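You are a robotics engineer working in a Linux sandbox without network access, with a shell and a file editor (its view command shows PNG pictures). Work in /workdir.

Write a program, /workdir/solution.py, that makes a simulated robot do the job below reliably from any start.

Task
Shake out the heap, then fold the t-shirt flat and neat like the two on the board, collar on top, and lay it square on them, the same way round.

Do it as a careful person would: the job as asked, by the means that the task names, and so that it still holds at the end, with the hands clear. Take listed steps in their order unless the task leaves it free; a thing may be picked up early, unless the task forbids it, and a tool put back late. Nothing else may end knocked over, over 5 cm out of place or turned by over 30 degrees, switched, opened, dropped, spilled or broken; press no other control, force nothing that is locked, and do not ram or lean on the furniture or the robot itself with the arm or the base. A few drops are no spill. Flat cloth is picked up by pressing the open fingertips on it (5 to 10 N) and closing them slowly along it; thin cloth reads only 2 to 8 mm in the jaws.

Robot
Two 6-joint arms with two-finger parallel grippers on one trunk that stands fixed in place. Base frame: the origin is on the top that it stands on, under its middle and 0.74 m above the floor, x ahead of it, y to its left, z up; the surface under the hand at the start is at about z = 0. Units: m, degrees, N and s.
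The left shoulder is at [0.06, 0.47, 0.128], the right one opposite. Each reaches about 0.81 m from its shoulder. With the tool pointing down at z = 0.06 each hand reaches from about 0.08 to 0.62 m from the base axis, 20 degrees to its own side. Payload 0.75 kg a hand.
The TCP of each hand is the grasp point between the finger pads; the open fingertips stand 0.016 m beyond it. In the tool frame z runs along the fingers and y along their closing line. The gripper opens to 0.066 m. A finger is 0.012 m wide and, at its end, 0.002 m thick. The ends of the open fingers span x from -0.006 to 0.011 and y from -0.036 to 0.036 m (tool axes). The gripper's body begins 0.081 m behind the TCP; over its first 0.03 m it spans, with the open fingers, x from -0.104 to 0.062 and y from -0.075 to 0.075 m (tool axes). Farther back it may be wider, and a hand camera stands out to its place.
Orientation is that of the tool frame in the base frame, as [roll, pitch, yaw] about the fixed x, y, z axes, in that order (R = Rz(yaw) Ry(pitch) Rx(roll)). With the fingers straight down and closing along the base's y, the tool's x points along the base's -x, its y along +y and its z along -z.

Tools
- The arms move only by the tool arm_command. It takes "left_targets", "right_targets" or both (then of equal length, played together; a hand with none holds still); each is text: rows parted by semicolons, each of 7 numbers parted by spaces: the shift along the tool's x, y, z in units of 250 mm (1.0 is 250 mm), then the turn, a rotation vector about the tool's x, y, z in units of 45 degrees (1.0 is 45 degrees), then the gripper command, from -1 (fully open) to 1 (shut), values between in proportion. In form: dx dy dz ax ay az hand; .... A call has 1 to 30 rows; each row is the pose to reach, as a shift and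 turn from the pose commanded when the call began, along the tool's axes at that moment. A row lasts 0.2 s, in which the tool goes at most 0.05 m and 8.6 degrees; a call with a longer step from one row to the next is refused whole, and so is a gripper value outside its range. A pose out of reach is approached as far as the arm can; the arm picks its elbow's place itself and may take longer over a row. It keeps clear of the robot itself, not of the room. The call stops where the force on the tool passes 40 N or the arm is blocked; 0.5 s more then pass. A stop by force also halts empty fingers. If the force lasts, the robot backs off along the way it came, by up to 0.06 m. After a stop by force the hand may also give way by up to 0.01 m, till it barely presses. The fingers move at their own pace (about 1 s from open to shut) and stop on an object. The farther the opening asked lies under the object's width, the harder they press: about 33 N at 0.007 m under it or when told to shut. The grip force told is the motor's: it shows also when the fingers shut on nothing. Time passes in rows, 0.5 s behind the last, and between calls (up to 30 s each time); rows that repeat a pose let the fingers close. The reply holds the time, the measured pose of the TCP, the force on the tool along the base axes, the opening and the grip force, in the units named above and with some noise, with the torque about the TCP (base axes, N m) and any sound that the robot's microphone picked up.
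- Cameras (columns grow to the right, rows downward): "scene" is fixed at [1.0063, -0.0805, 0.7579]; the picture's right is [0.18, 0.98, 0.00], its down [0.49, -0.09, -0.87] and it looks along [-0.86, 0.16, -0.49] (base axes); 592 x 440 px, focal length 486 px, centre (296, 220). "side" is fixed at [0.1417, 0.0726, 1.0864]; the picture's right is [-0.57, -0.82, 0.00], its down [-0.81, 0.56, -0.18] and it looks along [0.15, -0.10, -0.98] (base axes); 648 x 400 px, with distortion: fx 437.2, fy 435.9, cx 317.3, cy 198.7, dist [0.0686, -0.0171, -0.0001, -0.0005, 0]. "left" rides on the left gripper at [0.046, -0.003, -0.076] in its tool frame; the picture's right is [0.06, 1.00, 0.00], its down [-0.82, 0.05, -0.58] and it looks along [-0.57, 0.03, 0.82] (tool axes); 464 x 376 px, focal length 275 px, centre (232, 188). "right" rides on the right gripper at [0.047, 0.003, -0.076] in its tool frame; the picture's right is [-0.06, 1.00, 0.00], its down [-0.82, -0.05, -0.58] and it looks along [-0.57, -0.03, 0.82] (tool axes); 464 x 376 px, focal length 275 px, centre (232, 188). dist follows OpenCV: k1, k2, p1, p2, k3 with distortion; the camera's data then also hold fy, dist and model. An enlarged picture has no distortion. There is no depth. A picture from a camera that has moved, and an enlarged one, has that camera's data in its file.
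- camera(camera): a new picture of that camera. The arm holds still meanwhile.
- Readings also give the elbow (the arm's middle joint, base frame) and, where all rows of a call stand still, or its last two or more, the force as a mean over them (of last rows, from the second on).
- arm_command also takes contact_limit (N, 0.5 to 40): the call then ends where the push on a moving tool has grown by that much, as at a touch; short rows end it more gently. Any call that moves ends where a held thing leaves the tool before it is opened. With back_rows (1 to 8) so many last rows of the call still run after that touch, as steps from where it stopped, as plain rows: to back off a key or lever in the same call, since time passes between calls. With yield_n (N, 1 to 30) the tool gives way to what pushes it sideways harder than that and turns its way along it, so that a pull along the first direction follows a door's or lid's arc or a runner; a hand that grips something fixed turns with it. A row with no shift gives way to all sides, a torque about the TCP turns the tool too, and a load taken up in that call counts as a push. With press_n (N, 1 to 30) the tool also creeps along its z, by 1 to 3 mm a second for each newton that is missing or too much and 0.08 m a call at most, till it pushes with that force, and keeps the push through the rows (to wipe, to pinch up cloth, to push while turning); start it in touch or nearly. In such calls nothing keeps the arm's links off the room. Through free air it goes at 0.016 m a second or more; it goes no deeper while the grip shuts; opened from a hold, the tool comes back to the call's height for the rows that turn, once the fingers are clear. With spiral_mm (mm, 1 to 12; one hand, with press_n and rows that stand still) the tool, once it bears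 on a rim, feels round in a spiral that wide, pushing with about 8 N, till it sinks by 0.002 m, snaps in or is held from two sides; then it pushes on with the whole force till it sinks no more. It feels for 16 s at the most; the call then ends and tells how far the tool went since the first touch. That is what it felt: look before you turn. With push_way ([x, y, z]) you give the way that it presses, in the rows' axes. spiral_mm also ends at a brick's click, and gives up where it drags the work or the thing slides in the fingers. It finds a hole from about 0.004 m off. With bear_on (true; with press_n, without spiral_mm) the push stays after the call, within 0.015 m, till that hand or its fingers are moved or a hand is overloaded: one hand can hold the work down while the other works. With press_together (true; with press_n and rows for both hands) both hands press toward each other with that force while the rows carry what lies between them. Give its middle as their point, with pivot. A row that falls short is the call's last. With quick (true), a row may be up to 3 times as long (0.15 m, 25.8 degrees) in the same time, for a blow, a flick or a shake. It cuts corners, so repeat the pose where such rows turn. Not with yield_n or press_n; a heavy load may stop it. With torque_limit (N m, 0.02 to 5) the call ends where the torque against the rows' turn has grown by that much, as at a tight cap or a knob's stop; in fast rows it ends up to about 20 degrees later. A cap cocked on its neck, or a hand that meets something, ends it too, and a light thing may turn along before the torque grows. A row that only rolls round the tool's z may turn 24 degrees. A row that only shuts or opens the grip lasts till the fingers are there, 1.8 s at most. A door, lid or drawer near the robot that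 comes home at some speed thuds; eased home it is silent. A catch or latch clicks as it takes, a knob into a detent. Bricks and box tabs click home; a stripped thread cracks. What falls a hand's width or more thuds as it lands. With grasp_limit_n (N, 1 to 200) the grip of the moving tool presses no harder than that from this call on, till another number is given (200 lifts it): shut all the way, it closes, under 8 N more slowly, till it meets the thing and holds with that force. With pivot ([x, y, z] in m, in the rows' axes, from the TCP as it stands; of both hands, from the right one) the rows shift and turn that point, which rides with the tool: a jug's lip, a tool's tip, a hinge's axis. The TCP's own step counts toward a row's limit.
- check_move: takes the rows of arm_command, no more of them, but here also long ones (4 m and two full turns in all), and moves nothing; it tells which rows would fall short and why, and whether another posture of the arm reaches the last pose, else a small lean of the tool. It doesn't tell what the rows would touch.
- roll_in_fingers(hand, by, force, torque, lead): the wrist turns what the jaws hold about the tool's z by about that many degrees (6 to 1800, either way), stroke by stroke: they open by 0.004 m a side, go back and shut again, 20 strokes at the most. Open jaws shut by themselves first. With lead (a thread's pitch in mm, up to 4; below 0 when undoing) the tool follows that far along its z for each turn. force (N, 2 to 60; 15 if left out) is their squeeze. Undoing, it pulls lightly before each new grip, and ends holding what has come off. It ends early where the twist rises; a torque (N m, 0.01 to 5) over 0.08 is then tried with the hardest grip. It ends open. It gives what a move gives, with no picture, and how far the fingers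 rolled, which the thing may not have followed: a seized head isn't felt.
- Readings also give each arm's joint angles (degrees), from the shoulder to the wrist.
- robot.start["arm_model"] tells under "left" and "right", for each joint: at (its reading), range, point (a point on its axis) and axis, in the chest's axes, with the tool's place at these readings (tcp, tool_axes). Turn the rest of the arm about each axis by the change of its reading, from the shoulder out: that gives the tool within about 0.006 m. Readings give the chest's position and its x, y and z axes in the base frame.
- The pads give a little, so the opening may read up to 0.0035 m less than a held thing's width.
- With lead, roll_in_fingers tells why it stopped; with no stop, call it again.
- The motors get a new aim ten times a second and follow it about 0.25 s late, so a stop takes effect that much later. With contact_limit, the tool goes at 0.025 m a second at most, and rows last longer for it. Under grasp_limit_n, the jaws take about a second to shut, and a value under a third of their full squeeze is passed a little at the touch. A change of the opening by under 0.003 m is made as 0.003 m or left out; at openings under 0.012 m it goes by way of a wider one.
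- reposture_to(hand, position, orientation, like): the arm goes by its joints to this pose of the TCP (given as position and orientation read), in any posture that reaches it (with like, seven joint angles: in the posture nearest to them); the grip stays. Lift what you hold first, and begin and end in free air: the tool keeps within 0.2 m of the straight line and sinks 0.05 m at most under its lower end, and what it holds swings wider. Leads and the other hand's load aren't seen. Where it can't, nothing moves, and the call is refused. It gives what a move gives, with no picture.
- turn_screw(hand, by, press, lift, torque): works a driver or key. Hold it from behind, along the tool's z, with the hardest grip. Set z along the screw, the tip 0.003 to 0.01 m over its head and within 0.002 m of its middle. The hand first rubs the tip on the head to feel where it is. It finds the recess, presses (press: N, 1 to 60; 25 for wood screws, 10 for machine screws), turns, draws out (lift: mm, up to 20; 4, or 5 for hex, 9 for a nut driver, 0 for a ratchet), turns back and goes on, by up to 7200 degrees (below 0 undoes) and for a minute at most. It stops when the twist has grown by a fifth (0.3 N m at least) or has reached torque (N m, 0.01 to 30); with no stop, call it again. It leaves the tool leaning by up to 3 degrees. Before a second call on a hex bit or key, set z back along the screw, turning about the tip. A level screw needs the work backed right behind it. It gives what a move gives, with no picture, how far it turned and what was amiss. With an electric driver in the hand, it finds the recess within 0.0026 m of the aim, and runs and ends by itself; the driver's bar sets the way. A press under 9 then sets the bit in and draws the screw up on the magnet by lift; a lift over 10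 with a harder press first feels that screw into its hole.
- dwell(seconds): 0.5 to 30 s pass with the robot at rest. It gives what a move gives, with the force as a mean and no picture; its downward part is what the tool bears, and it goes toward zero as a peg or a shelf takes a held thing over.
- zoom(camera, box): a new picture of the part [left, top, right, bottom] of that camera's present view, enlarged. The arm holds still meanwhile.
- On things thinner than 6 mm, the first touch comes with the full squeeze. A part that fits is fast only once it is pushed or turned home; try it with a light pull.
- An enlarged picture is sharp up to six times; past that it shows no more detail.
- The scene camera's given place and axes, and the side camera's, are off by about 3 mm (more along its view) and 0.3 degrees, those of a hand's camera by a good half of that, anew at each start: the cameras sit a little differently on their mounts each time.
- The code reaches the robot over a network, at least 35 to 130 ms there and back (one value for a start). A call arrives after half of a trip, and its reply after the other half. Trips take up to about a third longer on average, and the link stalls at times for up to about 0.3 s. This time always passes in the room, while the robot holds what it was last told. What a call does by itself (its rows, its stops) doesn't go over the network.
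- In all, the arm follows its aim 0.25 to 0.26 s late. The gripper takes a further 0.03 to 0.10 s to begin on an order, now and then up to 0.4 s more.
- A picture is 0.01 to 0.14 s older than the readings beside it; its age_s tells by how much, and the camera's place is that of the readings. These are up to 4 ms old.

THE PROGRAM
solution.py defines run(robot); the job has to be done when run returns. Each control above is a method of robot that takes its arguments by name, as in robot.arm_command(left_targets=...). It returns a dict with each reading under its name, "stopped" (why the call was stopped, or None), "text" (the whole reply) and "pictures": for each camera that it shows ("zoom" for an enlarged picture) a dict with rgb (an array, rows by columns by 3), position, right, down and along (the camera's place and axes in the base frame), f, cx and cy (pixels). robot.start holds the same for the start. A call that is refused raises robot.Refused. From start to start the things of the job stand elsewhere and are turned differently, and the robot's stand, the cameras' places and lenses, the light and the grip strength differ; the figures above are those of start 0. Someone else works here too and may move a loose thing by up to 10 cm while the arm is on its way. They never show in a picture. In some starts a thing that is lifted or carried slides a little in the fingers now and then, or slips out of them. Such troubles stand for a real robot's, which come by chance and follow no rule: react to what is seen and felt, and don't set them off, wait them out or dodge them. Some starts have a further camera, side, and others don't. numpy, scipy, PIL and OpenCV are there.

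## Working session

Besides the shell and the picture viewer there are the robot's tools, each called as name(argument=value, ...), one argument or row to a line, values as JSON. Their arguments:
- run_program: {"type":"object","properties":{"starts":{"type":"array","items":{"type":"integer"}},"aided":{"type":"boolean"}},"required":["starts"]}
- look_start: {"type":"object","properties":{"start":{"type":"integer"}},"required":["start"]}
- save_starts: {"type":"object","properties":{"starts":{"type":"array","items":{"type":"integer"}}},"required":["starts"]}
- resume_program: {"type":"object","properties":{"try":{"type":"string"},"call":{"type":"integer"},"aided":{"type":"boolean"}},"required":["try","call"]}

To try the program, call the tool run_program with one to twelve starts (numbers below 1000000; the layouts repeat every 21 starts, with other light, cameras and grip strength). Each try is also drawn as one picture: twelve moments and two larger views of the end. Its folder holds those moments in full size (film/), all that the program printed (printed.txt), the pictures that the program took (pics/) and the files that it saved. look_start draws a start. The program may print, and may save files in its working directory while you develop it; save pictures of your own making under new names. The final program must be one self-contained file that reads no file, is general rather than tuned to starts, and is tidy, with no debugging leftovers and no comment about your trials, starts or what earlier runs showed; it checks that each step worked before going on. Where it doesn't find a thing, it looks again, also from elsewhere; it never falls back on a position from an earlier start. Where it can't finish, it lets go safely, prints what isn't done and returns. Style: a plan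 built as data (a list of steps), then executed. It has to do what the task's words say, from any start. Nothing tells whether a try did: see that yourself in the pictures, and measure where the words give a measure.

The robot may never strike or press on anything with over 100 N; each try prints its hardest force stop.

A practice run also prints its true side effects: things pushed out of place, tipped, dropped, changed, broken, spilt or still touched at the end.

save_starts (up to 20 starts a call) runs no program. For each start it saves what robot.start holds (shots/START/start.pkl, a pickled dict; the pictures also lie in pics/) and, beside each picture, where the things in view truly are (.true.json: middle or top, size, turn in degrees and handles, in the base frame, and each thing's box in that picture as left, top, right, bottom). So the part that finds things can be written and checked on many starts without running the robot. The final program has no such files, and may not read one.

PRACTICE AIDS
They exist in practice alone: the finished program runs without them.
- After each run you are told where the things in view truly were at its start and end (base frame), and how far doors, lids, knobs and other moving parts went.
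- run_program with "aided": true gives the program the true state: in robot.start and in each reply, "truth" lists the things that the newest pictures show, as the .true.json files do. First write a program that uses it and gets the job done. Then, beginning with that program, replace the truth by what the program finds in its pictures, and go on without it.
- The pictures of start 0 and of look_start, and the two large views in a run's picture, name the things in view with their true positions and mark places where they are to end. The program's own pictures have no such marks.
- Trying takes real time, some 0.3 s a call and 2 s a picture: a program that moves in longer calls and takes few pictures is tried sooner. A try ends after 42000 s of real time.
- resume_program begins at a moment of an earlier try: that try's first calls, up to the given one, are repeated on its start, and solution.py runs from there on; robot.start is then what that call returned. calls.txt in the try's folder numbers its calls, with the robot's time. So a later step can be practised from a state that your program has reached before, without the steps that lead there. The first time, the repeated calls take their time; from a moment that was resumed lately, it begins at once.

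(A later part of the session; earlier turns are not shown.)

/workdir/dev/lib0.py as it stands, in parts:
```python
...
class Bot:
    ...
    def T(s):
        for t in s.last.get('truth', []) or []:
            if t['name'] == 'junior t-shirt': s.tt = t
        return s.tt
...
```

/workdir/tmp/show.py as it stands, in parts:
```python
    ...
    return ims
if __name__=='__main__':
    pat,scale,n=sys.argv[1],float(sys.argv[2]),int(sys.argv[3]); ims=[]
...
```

View /workdir/tmp/o.png

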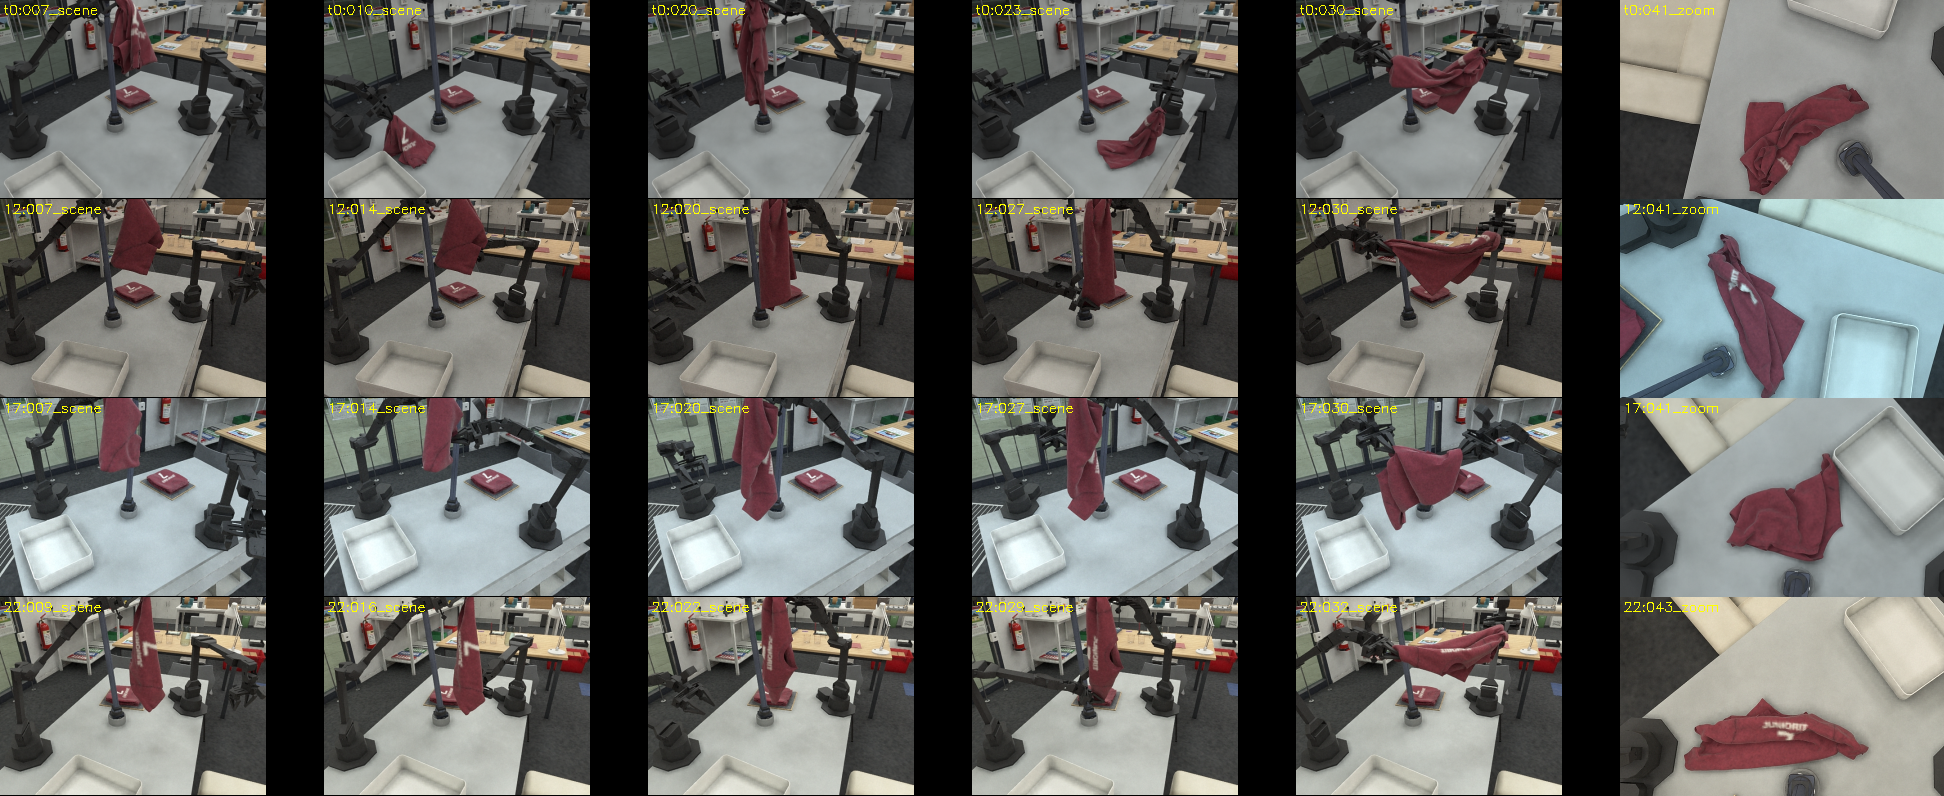

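View /workdir/tmp/o.png

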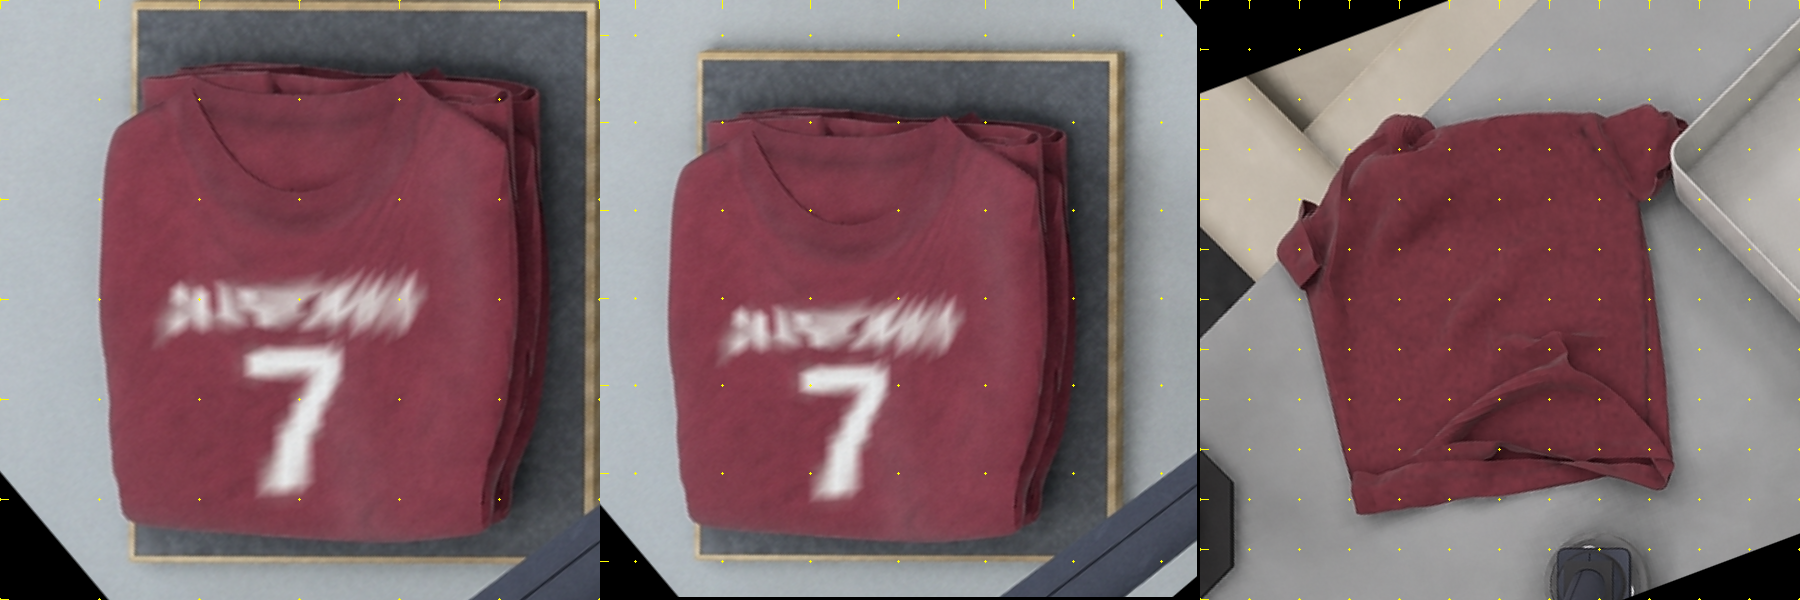

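```bash
mkdir -p /workdir/sim; cd /workdir/sim; cat > jit.py <<'E'
"""Tiny Python-subset -> x86-64 compiler. Floats are 4-lane float32 (scalars broadcast).
args: name:'v' vec4 array, 'f' float32 array, 'i' int32 array, int, float"""
import ast, ctypes, mmap, struct, numpy as np
IR = [0, 1, 6, 7, 8, 9, 10, 11]
class C:
    def __init__(s, fn):
        s.b = bytearray(); s.slot = {}; s.ty = {}; s.top = 0; s.lab = []; s.fix = []; s.loops = []; s.consts = {}
        s.args = []
        for a in fn.args.args:
            t = a.annotation; t = '*' + t.value if isinstance(t, ast.Constant) else {'int': 'i', 'float': 'f'}[t.id]
            s.var(a.arg, t); s.args.append((a.arg, t))
        s.end = s.L(); s.block(fn.body); s.put(s.end)
        for p, l in s.fix: s.b[p:p + 4] = struct.pack('<i', s.lab[l] - p - 4)
        body = s.b; s.b = bytearray(); N = s.top + 8
        s.b += b'\x48\x81\xec' + struct.pack('<i', N)
        for k, (a, t) in enumerate(s.args):
            s.b += b'\x48\x8b\x87' + struct.pack('<i', 8 * k)
            if t == 'f':
                for j in range(4): s.st(b'', b'\x89', 0, s.slot[a] + 4 * j)
            else: s.st(b'', b'\x89', 0, s.slot[a], 1)
        for v, o in s.consts.items():
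            for j in range(4): s.st(b'', b'\xc7', 0, o + 4 * j); s.b += v[4 * j:4 * j + 4]
        s.b += body + b'\x48\x81\xc4' + struct.pack('<i', N) + b'\xc3'
    def var(s, n, t):
        if n not in s.slot: s.slot[n] = s.top; s.top += 16; s.ty[n] = t
        assert s.ty[n] == t, (n, t); return s.slot[n]
    def const(s, raw):
        if raw not in s.consts: s.consts[raw] = s.top; s.top += 16
        return s.consts[raw]
    def L(s): s.lab.append(None); return len(s.lab) - 1
    def put(s, l): s.lab[l] = len(s.b)
    def jmp(s, l, cc=None):
        s.b += b'\xe9' if cc is None else bytes([15, 0x80 + cc]); s.fix.append((len(s.b), l)); s.b += b'\0' * 4
    def rex(s, w, r, x, b):
        v = 0x40 | w << 3 | (r >> 3) << 2 | (x >> 3) << 1 | b >> 3
        if v != 0x40: s.b.append(v)
    def rr(s, pre, op, r, m, w=0): s.b += pre; s.rex(w, r, 0, m); s.b += op; s.b.append(0xc0 | (r & 7) << 3 | m & 7)
    def st(s, pre, op, r, o, w=0): s.b += pre; s.rex(w, r, 0, 0); s.b += op + bytes([0x84 | (r & 7) << 3, 0x24]) + struct.pack('<i', o)
    def ix(s, pre, op, r, x, sc, w=0): s.b += pre; s.rex(w, r, x, 0); s.b += op + bytes([4 | (r & 7) << 3, sc << 6 | (x & 7) << 3 | 2])
    def shuf(s, a, b, m): s.rr(b'\x66', b'\x0f\x70', a, b); s.b.append(m)
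    def t(s, e):
        if isinstance(e, ast.Constant): return 'f' if isinstance(e.value, float) else 'i'
        if isinstance(e, ast.Name): return s.ty[e.id]
        if isinstance(e, ast.Subscript): return 'i' if s.ty[e.value.id] == '*i' else 'f'
        if isinstance(e, ast.UnaryOp): return s.t(e.operand)
        if isinstance(e, ast.BinOp): return 'f' if 'f' in (s.t(e.left), s.t(e.right)) else 'i'
        if e.func.id in ('min', 'max'): return 'f' if 'f' in [s.t(a) for a in e.args] else 'i'
        return 'i' if e.func.id in ('int', 'floor', 'anylt') else 'f'
    def addr(s, e, i, f):
        s.I(e.slice, i, f); t = s.ty[e.value.id]
        if t == '*v': s.rr(b'', b'\x01', IR[i], IR[i], 1)
        s.st(b'', b'\x8b', 2, s.slot[e.value.id], 1); return t
    def I(s, e, i, f):
        r = IR[i]; assert s.t(e) == 'i', ast.unparse(e)
        if isinstance(e, ast.Constant): s.rr(b'', b'\xc7', 0, r, 1); s.b += struct.pack('<i', e.value)
        elif isinstance(e, ast.Name): s.st(b'', b'\x8b', r, s.slot[e.id], 1)
        elif isinstance(e, ast.Subscript): s.addr(e, i, f); s.ix(b'', b'\x63', r, r, 2, 1)
        elif isinstance(e, ast.UnaryOp): s.I(e.operand, i, f); s.rr(b'', b'\xf7', 3, r, 1)
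        elif isinstance(e, ast.BinOp):
            s.I(e.left, i, f)
            if isinstance(e.op, (ast.LShift, ast.RShift)): s.rr(b'', b'\xc1', 4 if isinstance(e.op, ast.LShift) else 7, r, 1); s.b.append(e.right.value); return
            op = {ast.Add: b'\x03', ast.Sub: b'\x2b', ast.Mult: b'\x0f\xaf', ast.BitAnd: b'\x23', ast.BitOr: b'\x0b', ast.BitXor: b'\x33'}[type(e.op)]
            if isinstance(e.right, ast.Name): s.st(b'', op, r, s.slot[e.right.id], 1)
            else: s.I(e.right, i + 1, f); s.rr(b'', op, r, IR[i + 1], 1)
        elif e.func.id in ('min', 'max'):
            s.I(e.args[0], i, f); s.I(e.args[1], i + 1, f); s.rr(b'', b'\x3b', r, IR[i + 1], 1); s.rr(b'', b'\x0f\x4f' if e.func.id == 'min' else b'\x0f\x4c', r, IR[i + 1], 1)
        elif e.func.id == 'anylt':
            s.F(e.args[0], i, f); s.F(e.args[1], i, f + 1); s.rr(b'', b'\x0f\xc2', f, f + 1); s.b.append(1); s.rr(b'', b'\x0f\x50', r, f); s.rr(b'', b'\x83', 4, r, 1); s.b.append(7)
        else:
            s.F(e.args[0], i, f)
            if e.func.id == 'floor': s.rr(b'\x66', b'\x0f\x3a\x08', f, f); s.b.append(9)
            s.rr(b'\xf3', b'\x0f\x2c', r, f, 1)
    def mem(s, e):
        if isinstance(e, ast.Constant): return s.const(struct.pack('<f', e.value) * 4)
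        if isinstance(e, ast.Name) and s.ty[e.id] == 'f': return s.slot[e.id]
    def fop(s, pre, op, e, i, f):
        m = s.mem(e)
        if m is not None: s.st(pre, op, f, m)
        else: s.F(e, i, f + 1); s.rr(pre, op, f, f + 1)
    def F(s, e, i, f):
        m = s.mem(e)
        if m is not None: s.st(b'', b'\x0f\x28', f, m)
        elif s.t(e) == 'i': s.I(e, i, f); s.rr(b'', b'\x0f\x57', f, f); s.rr(b'\xf3', b'\x0f\x2a', f, IR[i], 1); s.shuf(f, f, 0)
        elif isinstance(e, ast.Subscript):
            if s.addr(e, i, f) == '*v': s.ix(b'', b'\x0f\x10', f, IR[i], 3)
            else: s.ix(b'\xf3', b'\x0f\x10', f, IR[i], 2); s.shuf(f, f, 0)
        elif isinstance(e, ast.UnaryOp): s.F(e.operand, i, f); s.st(b'', b'\x0f\x57', f, s.const(b'\0\0\0\x80' * 4))
        elif isinstance(e, ast.BinOp):
            s.F(e.left, i, f); s.fop(b'', {ast.Add: b'\x0f\x58', ast.Sub: b'\x0f\x5c', ast.Mult: b'\x0f\x59', ast.Div: b'\x0f\x5e'}[type(e.op)], e.right, i, f)
        else:
            n = e.func.id; a = e.args; s.F(a[0], i, f)
            if n == 'sqrt': s.rr(b'\xf3', b'\x0f\x51', f, f); s.shuf(f, f, 0)
            elif n == 'abs': s.st(b'', b'\x0f\x54', f, s.const(b'\xff\xff\xff\x7f' * 4))
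            elif n in ('min', 'max'): s.fop(b'', b'\x0f\x5d' if n == 'min' else b'\x0f\x5f', a[1], i, f)
            elif n in ('vx', 'vy', 'vz', 'vw'): s.shuf(f, f, 0x55 * 'xyzw'.index(n[1]))
            elif n == 'dot':
                s.fop(b'', b'\x0f\x59', a[1], i, f); s.shuf(f + 1, f, 0x55); s.shuf(f + 2, f, 0xaa); s.shuf(f, f, 0); s.rr(b'', b'\x0f\x58', f, f + 1); s.rr(b'', b'\x0f\x58', f, f + 2)
            elif n == 'cross':
                s.F(a[1], i, f + 1); s.shuf(f + 2, f, 0xc9); s.shuf(f + 3, f + 1, 0xc9); s.rr(b'', b'\x0f\x59', f, f + 3); s.rr(b'', b'\x0f\x59', f + 1, f + 2); s.rr(b'', b'\x0f\x5c', f, f + 1); s.shuf(f, f, 0xc9)
            elif n == 'vec':
                for k in range(1, 4):
                    s.F(a[k] if k < len(a) else ast.Constant(0.0), i, f + 1); s.rr(b'\x66', b'\x0f\x3a\x21', f, f + 1); s.b.append(k << 4)
            else: assert n == 'float', n
    def cond(s, e, l, on):
        if isinstance(e, ast.BoolOp):
            if isinstance(e.op, ast.Or) == on:
                for v in e.values: s.cond(v, l, on)
            else:
                k = s.L()
                for v in e.values[:-1]: s.cond(v, k, not on)
                s.cond(e.values[-1], l, on); s.put(k)
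        elif isinstance(e, ast.UnaryOp) and isinstance(e.op, ast.Not): s.cond(e.operand, l, not on)
        elif isinstance(e, ast.Compare):
            a, b = e.left, e.comparators[0]; k = [ast.Lt, ast.GtE, ast.LtE, ast.Gt, ast.Eq, ast.NotEq].index(type(e.ops[0])) ^ (not on)
            if 'f' in (s.t(a), s.t(b)): s.F(a, 0, 0); s.fop(b'', b'\x0f\x2e', b, 0, 0); s.jmp(l, [2, 3, 6, 7, 4, 5][k])
            else: s.I(a, 0, 0); s.I(b, 1, 0); s.rr(b'', b'\x3b', 0, 1, 1); s.jmp(l, [12, 13, 14, 15, 4, 5][k])
        else: s.I(e, 0, 0); s.rr(b'', b'\x85', 0, 0, 1); s.jmp(l, 5 if on else 4)
    def assign(s, t, v):
        if isinstance(t, ast.Name):
            ty = s.ty.get(t.id) or s.t(v)
            if ty == 'i': s.I(v, 0, 0); s.st(b'', b'\x89', 0, s.var(t.id, ty), 1)
            else: s.F(v, 0, 0); s.st(b'', b'\x0f\x29', 0, s.var(t.id, ty))
        elif s.ty[t.value.id] == '*i': s.I(v, 0, 0); s.addr(t, 1, 0); s.ix(b'', b'\x89', 0, 1, 2)
        else:
            s.F(v, 0, 0)
            if s.addr(t, 0, 1) == '*v': s.ix(b'', b'\x0f\x11', 0, 0, 3)
            else: s.ix(b'\xf3', b'\x0f\x11', 0, 0, 2)
    def block(s, B):
        for e in B:
            if isinstance(e, ast.Assign): s.assign(e.targets[0], e.value)
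            elif isinstance(e, ast.AugAssign): s.assign(e.target, ast.BinOp(e.target, e.op, e.value))
            elif isinstance(e, ast.If):
                a, b = s.L(), s.L(); s.cond(e.test, a, False); s.block(e.body)
                if e.orelse: s.jmp(b)
                s.put(a); s.block(e.orelse); s.put(b)
            elif isinstance(e, (ast.For, ast.While)):
                a, c, b = s.L(), s.L(), s.L(); s.loops.append((c, b))
                if isinstance(e, ast.For):
                    r = e.iter.args; hi = ast.Name(f'_h{a}'); s.assign(hi, r[-1]); s.assign(e.target, r[0] if len(r) > 1 else ast.Constant(0)); test = ast.Compare(e.target, [ast.Lt()], [hi])
                else: test = e.test
                s.put(a); s.cond(test, b, False); s.block(e.body); s.put(c)
                if isinstance(e, ast.For): s.st(b'', b'\xff', 0, s.slot[e.target.id], 1)
                s.jmp(a); s.put(b); s.loops.pop()
            elif isinstance(e, ast.Continue): s.jmp(s.loops[-1][0])
            elif isinstance(e, ast.Break): s.jmp(s.loops[-1][1])
            elif isinstance(e, ast.Return): s.I(e.value, 0, 0); s.jmp(s.end)
            else: assert isinstance(e, ast.Pass), e
def jit(src):
    c = C(ast.parse(src).body[0]); m = mmap.mmap(-1, len(c.b) + 16, prot=7); m.write(c.b)
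    f = ctypes.CFUNCTYPE(ctypes.c_int64, ctypes.c_char_p)(ctypes.addressof(ctypes.c_char.from_buffer(m)))
    fmt = '<' + ''.join('f4x' if t == 'f' else 'q' for a, t in c.args)
    def call(*a, _m=m):
        v = []
        for x, (n, t) in zip(a, c.args, strict=True):
            if t[0] == '*':
                assert x.dtype == (np.int32 if t == '*i' else np.float32) and x.flags.c_contiguous, n
                x = x.__array_interface__['data'][0]
            v.append(x)
        return f(struct.pack(fmt, *v))
    return call
if __name__ == '__main__':
    f = jit('''
def f(X:'v',A:'f',I:'i',n:int,h:float):
    k=0
    for i in range(n-1):
        c=cross(X[i],X[i+1])*h
        A[i]=sqrt(dot(c,c))+vy(-c)+I[i]/2.0
        if A[i]>1.5 and not I[i]==3 or i<1: k+=max(I[i],2)*2+floor(-0.5)
        X[i]=vec(1,vz(c),i)
    return k
''')
    X = np.random.rand(6, 4).astype('f4'); Y = X.copy(); A = np.zeros(6, 'f4'); I = np.arange(6, dtype='i4')
    print(f(X, A, I, 6, 2.0), A); c = np.cross(Y[:-1, :3], Y[1:, :3]) * 2; B = np.linalg.norm(c, axis=1) - c[:, 1] + I[:5] / 2
    print(sum(max(i, 2) * 2 - 1 for i in range(5) if B[i] > 1.5 and i != 3 or i < 1), B, X[2], c[2, 2])
E
python3 jit.py
cat > cloth.py <<'E'
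import numpy as np
from jit import jit
# shirt pattern: s across, t from hem
PAT = dict(hw=0.168, L=0.44, neck=0.054, sh=0.405, pit=0.28, tipu=(0.265, 0.355), tipl=(0.212, 0.255))
def mesh(h=0.018, double=True, P=PAT):
    nx = int(round(P['hw'] / h)) * 2; na = int(round(P['pit'] / h)); nb = int(round((P['sh'] - P['pit']) / h)); ns = max(3, int(round(0.09 / h)))
    ids = {}; uv = []; tris = []; tside = []; tuv = []
    def vid(key, p):
        if key not in ids: ids[key] = len(uv); uv.append(p)
        return ids[key]
    for side in ((0, 1) if double else (0,)):
        def body(i, j):
            s = (2 * i / nx - 1) * P['hw']; a = abs(s)
            top = P['L'] - (P['L'] - P['sh']) * (a - P['neck']) / (P['hw'] - P['neck']) if a >= P['neck'] else P['L'] - (0.045 if side == 0 and double else 0.018) * np.sqrt(1 - (a / P['neck']) ** 2)
            t = P['pit'] * j / na if j <= na else P['pit'] + (top - P['pit']) * (j - na) / nb
            seam = (i in (0, nx) and j <= na) or (j == na + nb and a >= P['neck'] - 1e-6)
            return vid(('b', i, j, 0 if seam else side), (s, t))
        def slv(sg, i, j):
            if i == 0: return body(nx if sg > 0 else 0, na + j)
            a = np.array([P['hw'], P['pit'] + (P['sh'] - P['pit']) * j / nb]); b = np.array(P['tipl']) + (np.array(P['tipu']) - P['tipl']) * j / nb
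            p = a + (b - a) * i / ns
            return vid(('s', sg, i, j, 0 if j in (0, nb) else side), (sg * p[0], p[1]))
        def quad(a, b, c, d, k):
            for t in ([(a, b, c), (a, c, d)] if k % 2 else [(a, b, d), (b, c, d)]): tris.append(t); tside.append(side)
        for i in range(nx):
            for j in range(na + nb): quad(body(i, j), body(i + 1, j), body(i + 1, j + 1), body(i, j + 1), i + j + 1)
        for sg in (-1, 1):
            for i in range(ns):
                for j in range(nb): quad(slv(sg, i, j), slv(sg, i + 1, j), slv(sg, i + 1, j + 1), slv(sg, i, j + 1), i + j + (ns + nb) % 2 + 1)
    uv = np.array(uv); T = np.array(tris); tside = np.array(tside)
    u, v = uv[T[:, 1]] - uv[T[:, 0]], uv[T[:, 2]] - uv[T[:, 0]]
    fl = ((u[:, 0] * v[:, 1] - u[:, 1] * v[:, 0]) < 0) != (tside == 1); T[fl] = T[fl][:, ::-1]
    lay = np.zeros(len(uv)); lay[np.unique(T[tside == 0])] += 1; lay[np.unique(T[tside == 1])] -= 1
    key = [ids['b', 0, 0, 0], ids['b', nx, 0, 0], ids['s', -1, ns, nb, 0], ids['s', 1, ns, nb, 0], ids['b', nx // 2, na + nb, int(double)]]
    return uv, T, tside, lay if double else lay * 0, key
broad = jit('''
def broad(X:'v',V:'v',T:'i',nt:int,TE:'i',E:'i',own:'i',LO:'v',HI:'v',head:'i',nxt:'i',ent:'i',stamp:'i',CP:'i',cap:int,UV:'v',vm:'v',tau:float,rad:float,cell:float):
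    for i in range(8192): head[i]=-1
    ne=0
    nc=0
    ic=1.0/cell
    v0=vm[0]
    for t in range(nt):
        a=T[3*t]
        b=T[3*t+1]
        c=T[3*t+2]
        lo=min(min(X[a],X[b]),X[c])
        hi=max(max(X[a],X[b]),X[c])
        lo=lo+min(min(min(V[a],V[b]),V[c])-v0,0.0)*tau-rad*0.5
        hi=hi+max(max(max(V[a],V[b]),V[c])-v0,0.0)*tau+rad*0.5
        hi=min(hi,lo+0.1)
        LO[t]=lo
        HI[t]=hi
        stamp[t]=-1
        for ix in range(floor(vx(lo)*ic),floor(vx(hi)*ic)+1):
          for iy in range(floor(vy(lo)*ic),floor(vy(hi)*ic)+1):
            for iz in range(floor(vz(lo)*ic),floor(vz(hi)*ic)+1):
                k=(ix*331+iy*23+iz*2477)&8191
                e=head[k]
                while e>=0:
                    u=ent[e]
                    e=nxt[e]
                    if u==t or stamp[u]==t: continue
                    stamp[u]=t
                    if anylt(hi,LO[u]) or anylt(HI[u],lo): continue
                    if nc>cap-20: continue
                    for w in range(2):
                        p=t
                        q=u
                        if w:
                            p=u
                            q=t
                        for j in range(3):
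                            v=T[3*p+j]
                            if own[v]!=p or v==T[3*q] or v==T[3*q+1] or v==T[3*q+2]: continue
                            m=(V[v]-v0)*tau
                            if anylt(X[v]+max(m,0.0)+rad*0.5,LO[q]) or anylt(HI[q],X[v]+min(m,0.0)-rad*0.5): continue
                            CP[5*nc]=0
                            CP[5*nc+1]=v
                            CP[5*nc+2]=T[3*q]
                            CP[5*nc+3]=T[3*q+1]
                            CP[5*nc+4]=T[3*q+2]
                            nc+=1
                    for j in range(3):
                        e1=TE[3*t+j]
                        if e1<0: continue
                        a=E[2*e1]
                        b=E[2*e1+1]
                        l1=min(X[a],X[b])+min(min(V[a],V[b])-v0,0.0)*tau-rad
                        h1=max(X[a],X[b])+max(max(V[a],V[b])-v0,0.0)*tau+rad
                        for jj in range(3):
                            e2=TE[3*u+jj]
                            if e2<0: continue
                            c=E[2*e2]
                            d=E[2*e2+1]
                            if a==c or a==d or b==c or b==d: continue
                            if anylt(h1,min(X[c],X[d])+min(min(V[c],V[d])-v0,0.0)*tau) or anylt(max(X[c],X[d])+max(max(V[c],V[d])-v0,0.0)*tau,l1): continue
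                            CP[5*nc]=1
                            CP[5*nc+1]=a
                            CP[5*nc+2]=b
                            CP[5*nc+3]=c
                            CP[5*nc+4]=d
                            nc+=1
                if ne<400000:
                    ent[ne]=t
                    nxt[ne]=head[k]
                    head[k]=ne
                    ne+=1
    return nc
''')
narrow = jit('''
def narrow(X:'v',V:'v',CP:'i',nc:int,CI:'i',CW:'v',CN:'v',UV:'v',tau:float,th:float,mar:float):
    n=0
    for k in range(nc):
        a=CP[5*k+1]
        b=CP[5*k+2]
        c=CP[5*k+3]
        d=CP[5*k+4]
        if CP[5*k]==0:
            u=X[c]-X[b]
            v=X[d]-X[b]
            r=X[a]-X[b]
            uu=dot(u,u)
            uv=dot(u,v)
            vv=dot(v,v)
            ru=dot(r,u)
            rv=dot(r,v)
            de=1.0/(uu*vv-uv*uv+1e-16)
            s=(ru*vv-rv*uv)*de
            t=(rv*uu-ru*uv)*de
            if s<-0.12 or t<-0.12 or s+t>1.12: continue
            nn=r-u*s-v*t
            s=max(s,0.0)
            t=max(t,0.0)
            de=1.0/max(s+t,1.0)
            s*=de
            t*=de
            w=vec(1.0,s+t-1.0,-s,-t)
            nn=r-u*s-v*t
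        else:
            u=X[b]-X[a]
            v=X[d]-X[c]
            r=X[a]-X[c]
            uu=dot(u,u)
            uv=dot(u,v)
            vv=dot(v,v)
            de=uu*vv-uv*uv
            if de<0.02*uu*vv: continue
            ru=dot(r,u)
            rv=dot(r,v)
            de=1.0/de
            s=(uv*rv-vv*ru)*de
            if s<0.02 or s>0.98: continue
            t=(uu*rv-uv*ru)*de
            if t<0.02 or t>0.98: continue
            w=vec(1.0-s,s,t-1.0,-t)
            nn=r+u*s-v*t
        dd=sqrt(dot(nn,nn))
        if dd<0.00025: continue
        nn=nn/dd
        vn=dot(nn,V[a]*vx(w)+V[b]*vy(w)+V[c]*vz(w)+V[d]*vw(w))
        if dd+min(vn,0.0)*tau>th+mar: continue
        CI[4*n]=a
        CI[4*n+1]=b
        CI[4*n+2]=c
        CI[4*n+3]=d
        CW[n]=w
        CN[n]=vec(vx(nn),vy(nn),vz(nn),min(th,dd+0.0002))
        n+=1
    return n
''')
sub = jit('''
def sub(X:'v',P:'v',V:'v',W:'f',n:int,E:'i',EL:'v',ne:int,B:'i',BK:'v',nb:int,CI:'i',CW:'v',CN:'v',nc:int,AI:'i',AV:'v',na:int,TI:'i',TD:'f',ntet:int,
        GZ:'f',PN:'v',steps:int,dt:float,drag:float,damp:float,kb:float,mu:float,mug:float):
    g=vec(0.0,0.0,-9.81)*dt
    xy=vec(1.0,1.0,0.0)
    idt=1.0/dt
    for it in range(steps):
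        for i in range(n):
            P[i]=X[i]
            X[i]+=(V[i]*drag+g)*dt
        for k in range(na): X[AI[k]]=P[AI[k]]+AV[k]*dt
        for k in range(ntet):
            x0=X[TI[k]]
            for i in range(n):
                d=X[i]-x0
                l=dot(d,d)
                m=TD[k*n+i]
                if l>m*m and W[i]>0.0: X[i]=x0+d*(m/sqrt(l))
        for k in range(nb):
            a=B[4*k]
            b=B[4*k+1]
            c=B[4*k+2]
            e=B[4*k+3]
            w=BK[k]
            x0=X[a]
            d=(X[b]-x0)*vy(w)+(X[c]-x0)*vz(w)+(X[e]-x0)*vw(w)
            x0=P[a]
            d=d*kb+(d-(P[b]-x0)*vy(w)-(P[c]-x0)*vz(w)-(P[e]-x0)*vw(w))*damp
            X[a]-=d*vx(w)*W[a]
            X[b]-=d*vy(w)*W[b]
            X[c]-=d*vz(w)*W[c]
            X[e]-=d*vw(w)*W[e]
        for k in range(ne):
            a=E[2*k]
            b=E[2*k+1]
            d=X[a]-X[b]
            l=sqrt(dot(d,d))+1e-9
            w=EL[k]
            m=l-vx(w)
            if m<0.0: m*=vz(w)
            else: m*=vy(w)
            d*=(m+0.15*vy(w)*dot(d,d-P[a]+P[b])/l)/(l*(W[a]+W[b]+1e-9))
            X[a]-=d*W[a]
            X[b]+=d*W[b]
        for k in range(nc):
            a=CI[4*k]
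            b=CI[4*k+1]
            c=CI[4*k+2]
            e=CI[4*k+3]
            w=CW[k]
            nn=CN[k]
            x0=X[a]
            d=(X[b]-x0)*vy(w)+(X[c]-x0)*vz(w)+(X[e]-x0)*vw(w)
            m=vw(nn)-dot(d,nn)
            if m<=0.0: continue
            x0=P[a]
            d-=(P[b]-x0)*vy(w)+(P[c]-x0)*vz(w)+(P[e]-x0)*vw(w)
            nn*=vec(1.0,1.0,1.0)
            d-=nn*dot(d,nn)
            d=nn*m-d*min(1.0,mu*m/(sqrt(dot(d,d))+1e-12))
            u=w*vec(W[a],W[b],W[c],W[e])
            l=u*w
            d/=vx(l)+vy(l)+vz(l)+vw(l)+0.02
            X[a]+=d*vx(u)
            X[b]+=d*vy(u)
            X[c]+=d*vz(u)
            X[e]+=d*vw(u)
        for i in range(n):
            x0=X[i]
            nn=PN[i]
            m=GZ[i]-dot(x0,nn)
            if m>0.0 and W[i]>0.0:
                d=x0-P[i]
                d-=nn*dot(d,nn)
                x0+=nn*m-d*min(1.0,mug*m/(sqrt(dot(d,d))+1e-12))
                X[i]=x0
            V[i]=(x0-P[i])*idt
    return 0
''')
# nearest obstacle plane per vertex. boxes: centre, (cos,sin,0), half sizes, (radius of rounding)
obst = jit('''
def obst(X:'v',n:int,O:'v',no:int,GZ:'f',PN:'v',th:float):
    for i in range(n):
        best=9.0
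        x=X[i]
        bn=vec(0.0,0.0,1.0)
        for k in range(no):
            r=x-O[5*k]
            q=vec(dot(r,O[5*k+1]),dot(r,O[5*k+2]),dot(r,O[5*k+3]))
            h=O[5*k+4]
            rad=vw(h)
            d=(q-max(min(q,h),-h))*vec(1.0,1.0,1.0)
            l=sqrt(dot(d,d))
            if l-rad>=best: continue
            if l<1e-6:
                e=h-abs(q)
                d=vec(0.0,0.0,1.0)
                l=-vz(e)
                if -vx(e)>l:
                    l=-vx(e)
                    d=vec(vx(q)/(abs(vx(q))+1e-12),0.0,0.0)
                if -vy(e)>l:
                    l=-vy(e)
                    d=vec(0.0,vy(q)/(abs(vy(q))+1e-12),0.0)
            else: d=d/l
            best=l-rad
            bn=O[5*k+1]*vx(d)+O[5*k+2]*vy(d)+O[5*k+3]*vz(d)
        PN[i]=bn
        GZ[i]=dot(x,bn)+min(th-best,0.0004)
    return 0
''')
def v4(a):
    a = np.asarray(a, 'f4'); o = np.zeros(a.shape[:-1] + (4,), 'f4'); o[..., :a.shape[-1]] = a; return o
class Cloth:
    def __init__(s, h=0.018, double=True, bend=0.02, mu=0.5, mug=0.5, th=0.0025):
        s.uv, T, s.tside, s.lay, s.key = mesh(h, double); s.T = np.ascontiguousarray(T, 'i4'); n = s.n = len(s.uv); s.h = h; s.double = double
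        s.mu, s.mug, s.th, s.bend = mu, mug, th, bend
        ed = {}
        for t, tri in enumerate(T):
            for j in range(3): ed.setdefault(tuple(sorted((tri[j], tri[(j + 1) % 3]))), []).append((t, j))
        keys = list(ed); np.random.RandomState(0).shuffle(keys); s.E = np.array(keys, 'i4'); s.TE = -np.ones((len(T), 3), 'i4'); B = []; K = []
        for e, k in enumerate(keys):
            l = ed[k]; s.TE[l[0]] = e
            if len(l) == 2 and s.tside[l[0][0]] == s.tside[l[1][0]]:
                q = [*k] + [T[t][(j + 2) % 3] for t, j in l]; w = np.linalg.svd(np.vstack([np.ones(4), s.uv[q].T]))[2][-1]; B.append(q); K.append(w)
        s.B = np.array(B, 'i4'); s.BK = np.array(K, 'f4')
        d = s.uv[s.E[:, 0]] - s.uv[s.E[:, 1]]; L = np.linalg.norm(d, axis=1); diag = np.abs(d).min(1) > 0.45 * np.abs(d).max(1)
        s.EL = v4(np.stack([L, np.where(diag, 0.25, 1.0), np.where(diag, 0.01, 0.05)], 1))
        s.own = np.zeros(n, 'i4'); s.own[T.ravel()] = np.repeat(np.arange(len(T)), 3)
        z = lambda *a: np.zeros(a, 'f4'); zi = lambda *a: np.zeros(a, 'i4'); s.cap = 300000
        s.X, s.P, s.V, s.PN, s.GZ = z(n, 4), z(n, 4), z(n, 4), z(n, 4), z(n); s.W = np.ones(n, 'f4'); s.UV = v4(s.uv)
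        s.LO, s.HI, s.head, s.nxt, s.ent, s.stamp = z(len(T), 4), z(len(T), 4), zi(8192), zi(400000), zi(400000), zi(len(T))
        s.CP, s.CI, s.CW, s.CN = zi(s.cap * 5), zi(s.cap * 4), z(s.cap, 4), z(s.cap, 4); s.O = z(0, 5, 4); s.still = 0
    def flat(s, c=(0, 0), ang=0, up=True):
        a = np.radians(ang); e = np.array([np.cos(a), np.sin(a)]); r = np.array([e[1], -e[0]]) * (1 if up else -1)
        s.X[:, :2] = np.array(c) + np.outer(s.uv[:, 1] - 0.22, e) + np.outer(s.uv[:, 0], r); s.X[:, 2] = 0.004 + s.lay * 0.0013 * (1 if up else -1); s.V[:] = 0; s.still = 0
    def boxes(s, bs):
        s.O = np.array([[[*c, 0], [*R[:, 0], 0], [*R[:, 1], 0], [*R[:, 2], 0], [*h, r]] for c, R, h, r in bs], 'f4')
    def step(s, ai=None, target=None, tet=(), T=0.02, dt=0.001, inner=4):
        if ai is None or not len(ai):
            if s.still > 12: return
            ai = np.zeros(0, 'i4'); av = np.zeros((0, 4), 'f4')
        else: ai = np.asarray(ai, 'i4'); av = v4((target - s.X[ai, :3]) / T); s.still = 0
        s.W[:] = 1; s.W[ai] = 0
        TI = np.array([t[0] for t in tet], 'i4'); TD = np.array([t[1] for t in tet], 'f4')
        X0 = s.X.copy(); vm = s.V.mean(0, keepdims=True)
        nc = broad(s.X, s.V, s.T, len(s.T), s.TE, s.E, s.own, s.LO, s.HI, s.head, s.nxt, s.ent, s.stamp, s.CP, s.cap, s.UV, vm, T, s.th + 0.002, s.h * 1.7)
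        for i in range(round(T / dt / inner)):
            m = narrow(s.X, s.V, s.CP, nc, s.CI, s.CW, s.CN, s.UV, inner * dt, s.th, 0.0008)
            obst(s.X, s.n, s.O, len(s.O), s.GZ, s.PN, s.th / 2)
            sub(s.X, s.P, s.V, s.W, s.n, s.E, s.EL, len(s.E), s.B, s.BK, len(s.B), s.CI, s.CW, s.CN, m, ai, av, len(ai), TI, TD, len(TI), s.GZ, s.PN, inner, dt, 1 - 1.5 * dt, 0.06, s.bend, s.mu, s.mug)
        s.stat = nc, m
        s.still = s.still + 1 if np.percentile(np.abs(s.X - X0).max(1), 98) < 0.012 * T else 0
raster = jit('''
def raster(Q:'v',T:'i',nt:int,Z:'f',ID:'i',BA:'v',w:int,h:int):
    for t in range(nt):
        a=Q[T[3*t]]
        b=Q[T[3*t+1]]
        c=Q[T[3*t+2]]
        if vz(min(min(a,b),c))<=0.0: continue
        lo=max(min(min(a,b),c),0.0)
        hi=min(max(max(a,b),c),vec(w-1,h-1,0.0))
        u=b-a
        v=c-a
        de=vx(u)*vy(v)-vy(u)*vx(v)
        if abs(de)<1e-9 or vx(lo)>w or vy(lo)>h: continue
        de=1.0/de
        for y in range(floor(vy(lo)),floor(vy(hi))+1):
            for x in range(floor(vx(lo)),floor(vx(hi))+1):
                px=x+0.5-vx(a)
                py=y+0.5-vy(a)
                s=(px*vy(v)-py*vx(v))*de
                r=(py*vx(u)-px*vy(u))*de
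                if s<0.0 or r<0.0 or s+r>1.0: continue
                z=vz(a+u*s+v*r)
                k=y*w+x
                if z>Z[k]:
                    Z[k]=z
                    ID[k]=t
                    BA[k]=vec(1.0-s-r,s,r)
    return 0
''')
E
cat > t1.py <<'E'
import time,cv2,sys
from cloth import *
def view(c,ax,cen,sc=600):
    X=c.X[:,:3]-cen; Q=v4(np.stack([X@ax[0]*sc+200,X@ax[1]*sc+200,X@ax[2]+5],1)); Z=np.zeros(160000,'f4'); ID=-np.ones(160000,'i4'); BA=np.zeros((160000,4),'f4')
    raster(Q,c.T,len(c.T),Z,ID,BA,400,400); P=X[c.T]; N=np.cross(P[:,1]-P[:,0],P[:,2]-P[:,0]); N/=np.linalg.norm(N,axis=1)[:,None]+1e-12
    sh=.35+.65*abs(N@(np.array(ax[2])*.9+np.array(ax[0])*.3)); out=(N@ax[2]>0)
    col=np.where(out[:,None],np.where(c.tside[:,None]==0,[80,60,220],[60,90,200]),[200,120,60])*sh[:,None]
    return np.where(ID[:,None]>=0,col[ID],200).reshape(400,400,3).astype('u1')
ims=[]
for dbl,h,bend in ((True,.018,.01),(True,.018,.04),(False,.016,.02)):
    c=Cloth(h,dbl,bend); c.boxes([((0,0,-.1),np.eye(3),(2,2,.1),0)]); c.flat(); row=[]; t0=time.time(); T=0
    def move(i,to,dur):
        global T
        ai=np.where(np.linalg.norm(c.X[:,:3]-c.X[i,:3],axis=1)<h*.9)[0]; p0=c.X[ai,:3].copy(); n=int(dur/.02); d=np.array(to)-c.X[i,:3]
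        tet=[(i,np.linalg.norm(c.uv-c.uv[i],axis=1)*1.02+.02)]
        for k in range(n): c.step(ai,p0+d*(.5-.5*np.cos(np.pi*(k+1)/n)),tet)
        T+=dur
    top=np.array([[1,0,0],[0,-1,0],[0,0,1.]]); side=np.array([[1,0,0],[0,0,-1],[0,-1,0.]])
    i=np.argmin(np.linalg.norm(c.uv-[.02,.22],axis=1)); move(i,[0,0,.45],2); move(i,[0,0,.45],.6); row.append(view(c,side,[0,0,.25]))
    move(i,[0,0,.1],1.5)
    for k in range(40): c.step()
    T+=.8; row.append(view(c,top,[0,0,0])); print('heap h',c.X[:,2].max(),c.stat)
    move(c.key[0],[0,0,.62],2.5); move(c.key[0],[0,0,.5],.3); move(c.key[0],[0,0,.62],.3);move(c.key[0],[0,0,.62],1); row.append(view(c,side,[0,0,.32])); print(np.linalg.norm(c.X[c.key,:3]-c.X[c.key[0],:3],axis=1))
    move(c.key[0],[.5,0,.03],3); row.append(view(c,top,[.25,0,0]))
    print(c.n,'sim',T,'wall',time.time()-t0,c.stat); ims.append(np.hstack(row))
cv2.imwrite('../tmp/o.png',np.vstack(ims))
E
python3 t1.py
```

```text
10 [1.2356932 1.2104983 1.0039451 2.1274552 2.3517344 0.       ]
10 [1.23569322 1.21049833 1.00394508 2.12745523 2.35173446] [ 1.         -0.02934139  2.          0.        ] -0.029341388
heap h 0.048660535 (44237, 3443)
[0.         0.27584583 0.2270406  0.45693344 0.29161066]
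1004 sim 12.0 wall 8.8512704372406 (39204, 4442)
heap h 0.06737961 (44871, 4107)
[0.         0.13966632 0.25648594 0.09042673 0.22178604]
1004 sim 12.0 wall 8.97632646560669 (53289, 4796)
heap h 0.057391297 (25601, 1954)
[0.         0.2815306  0.02918073 0.3820945  0.14797634]
675 sim 12.0 wall 4.1173388957977295 (23689, 2388)
```

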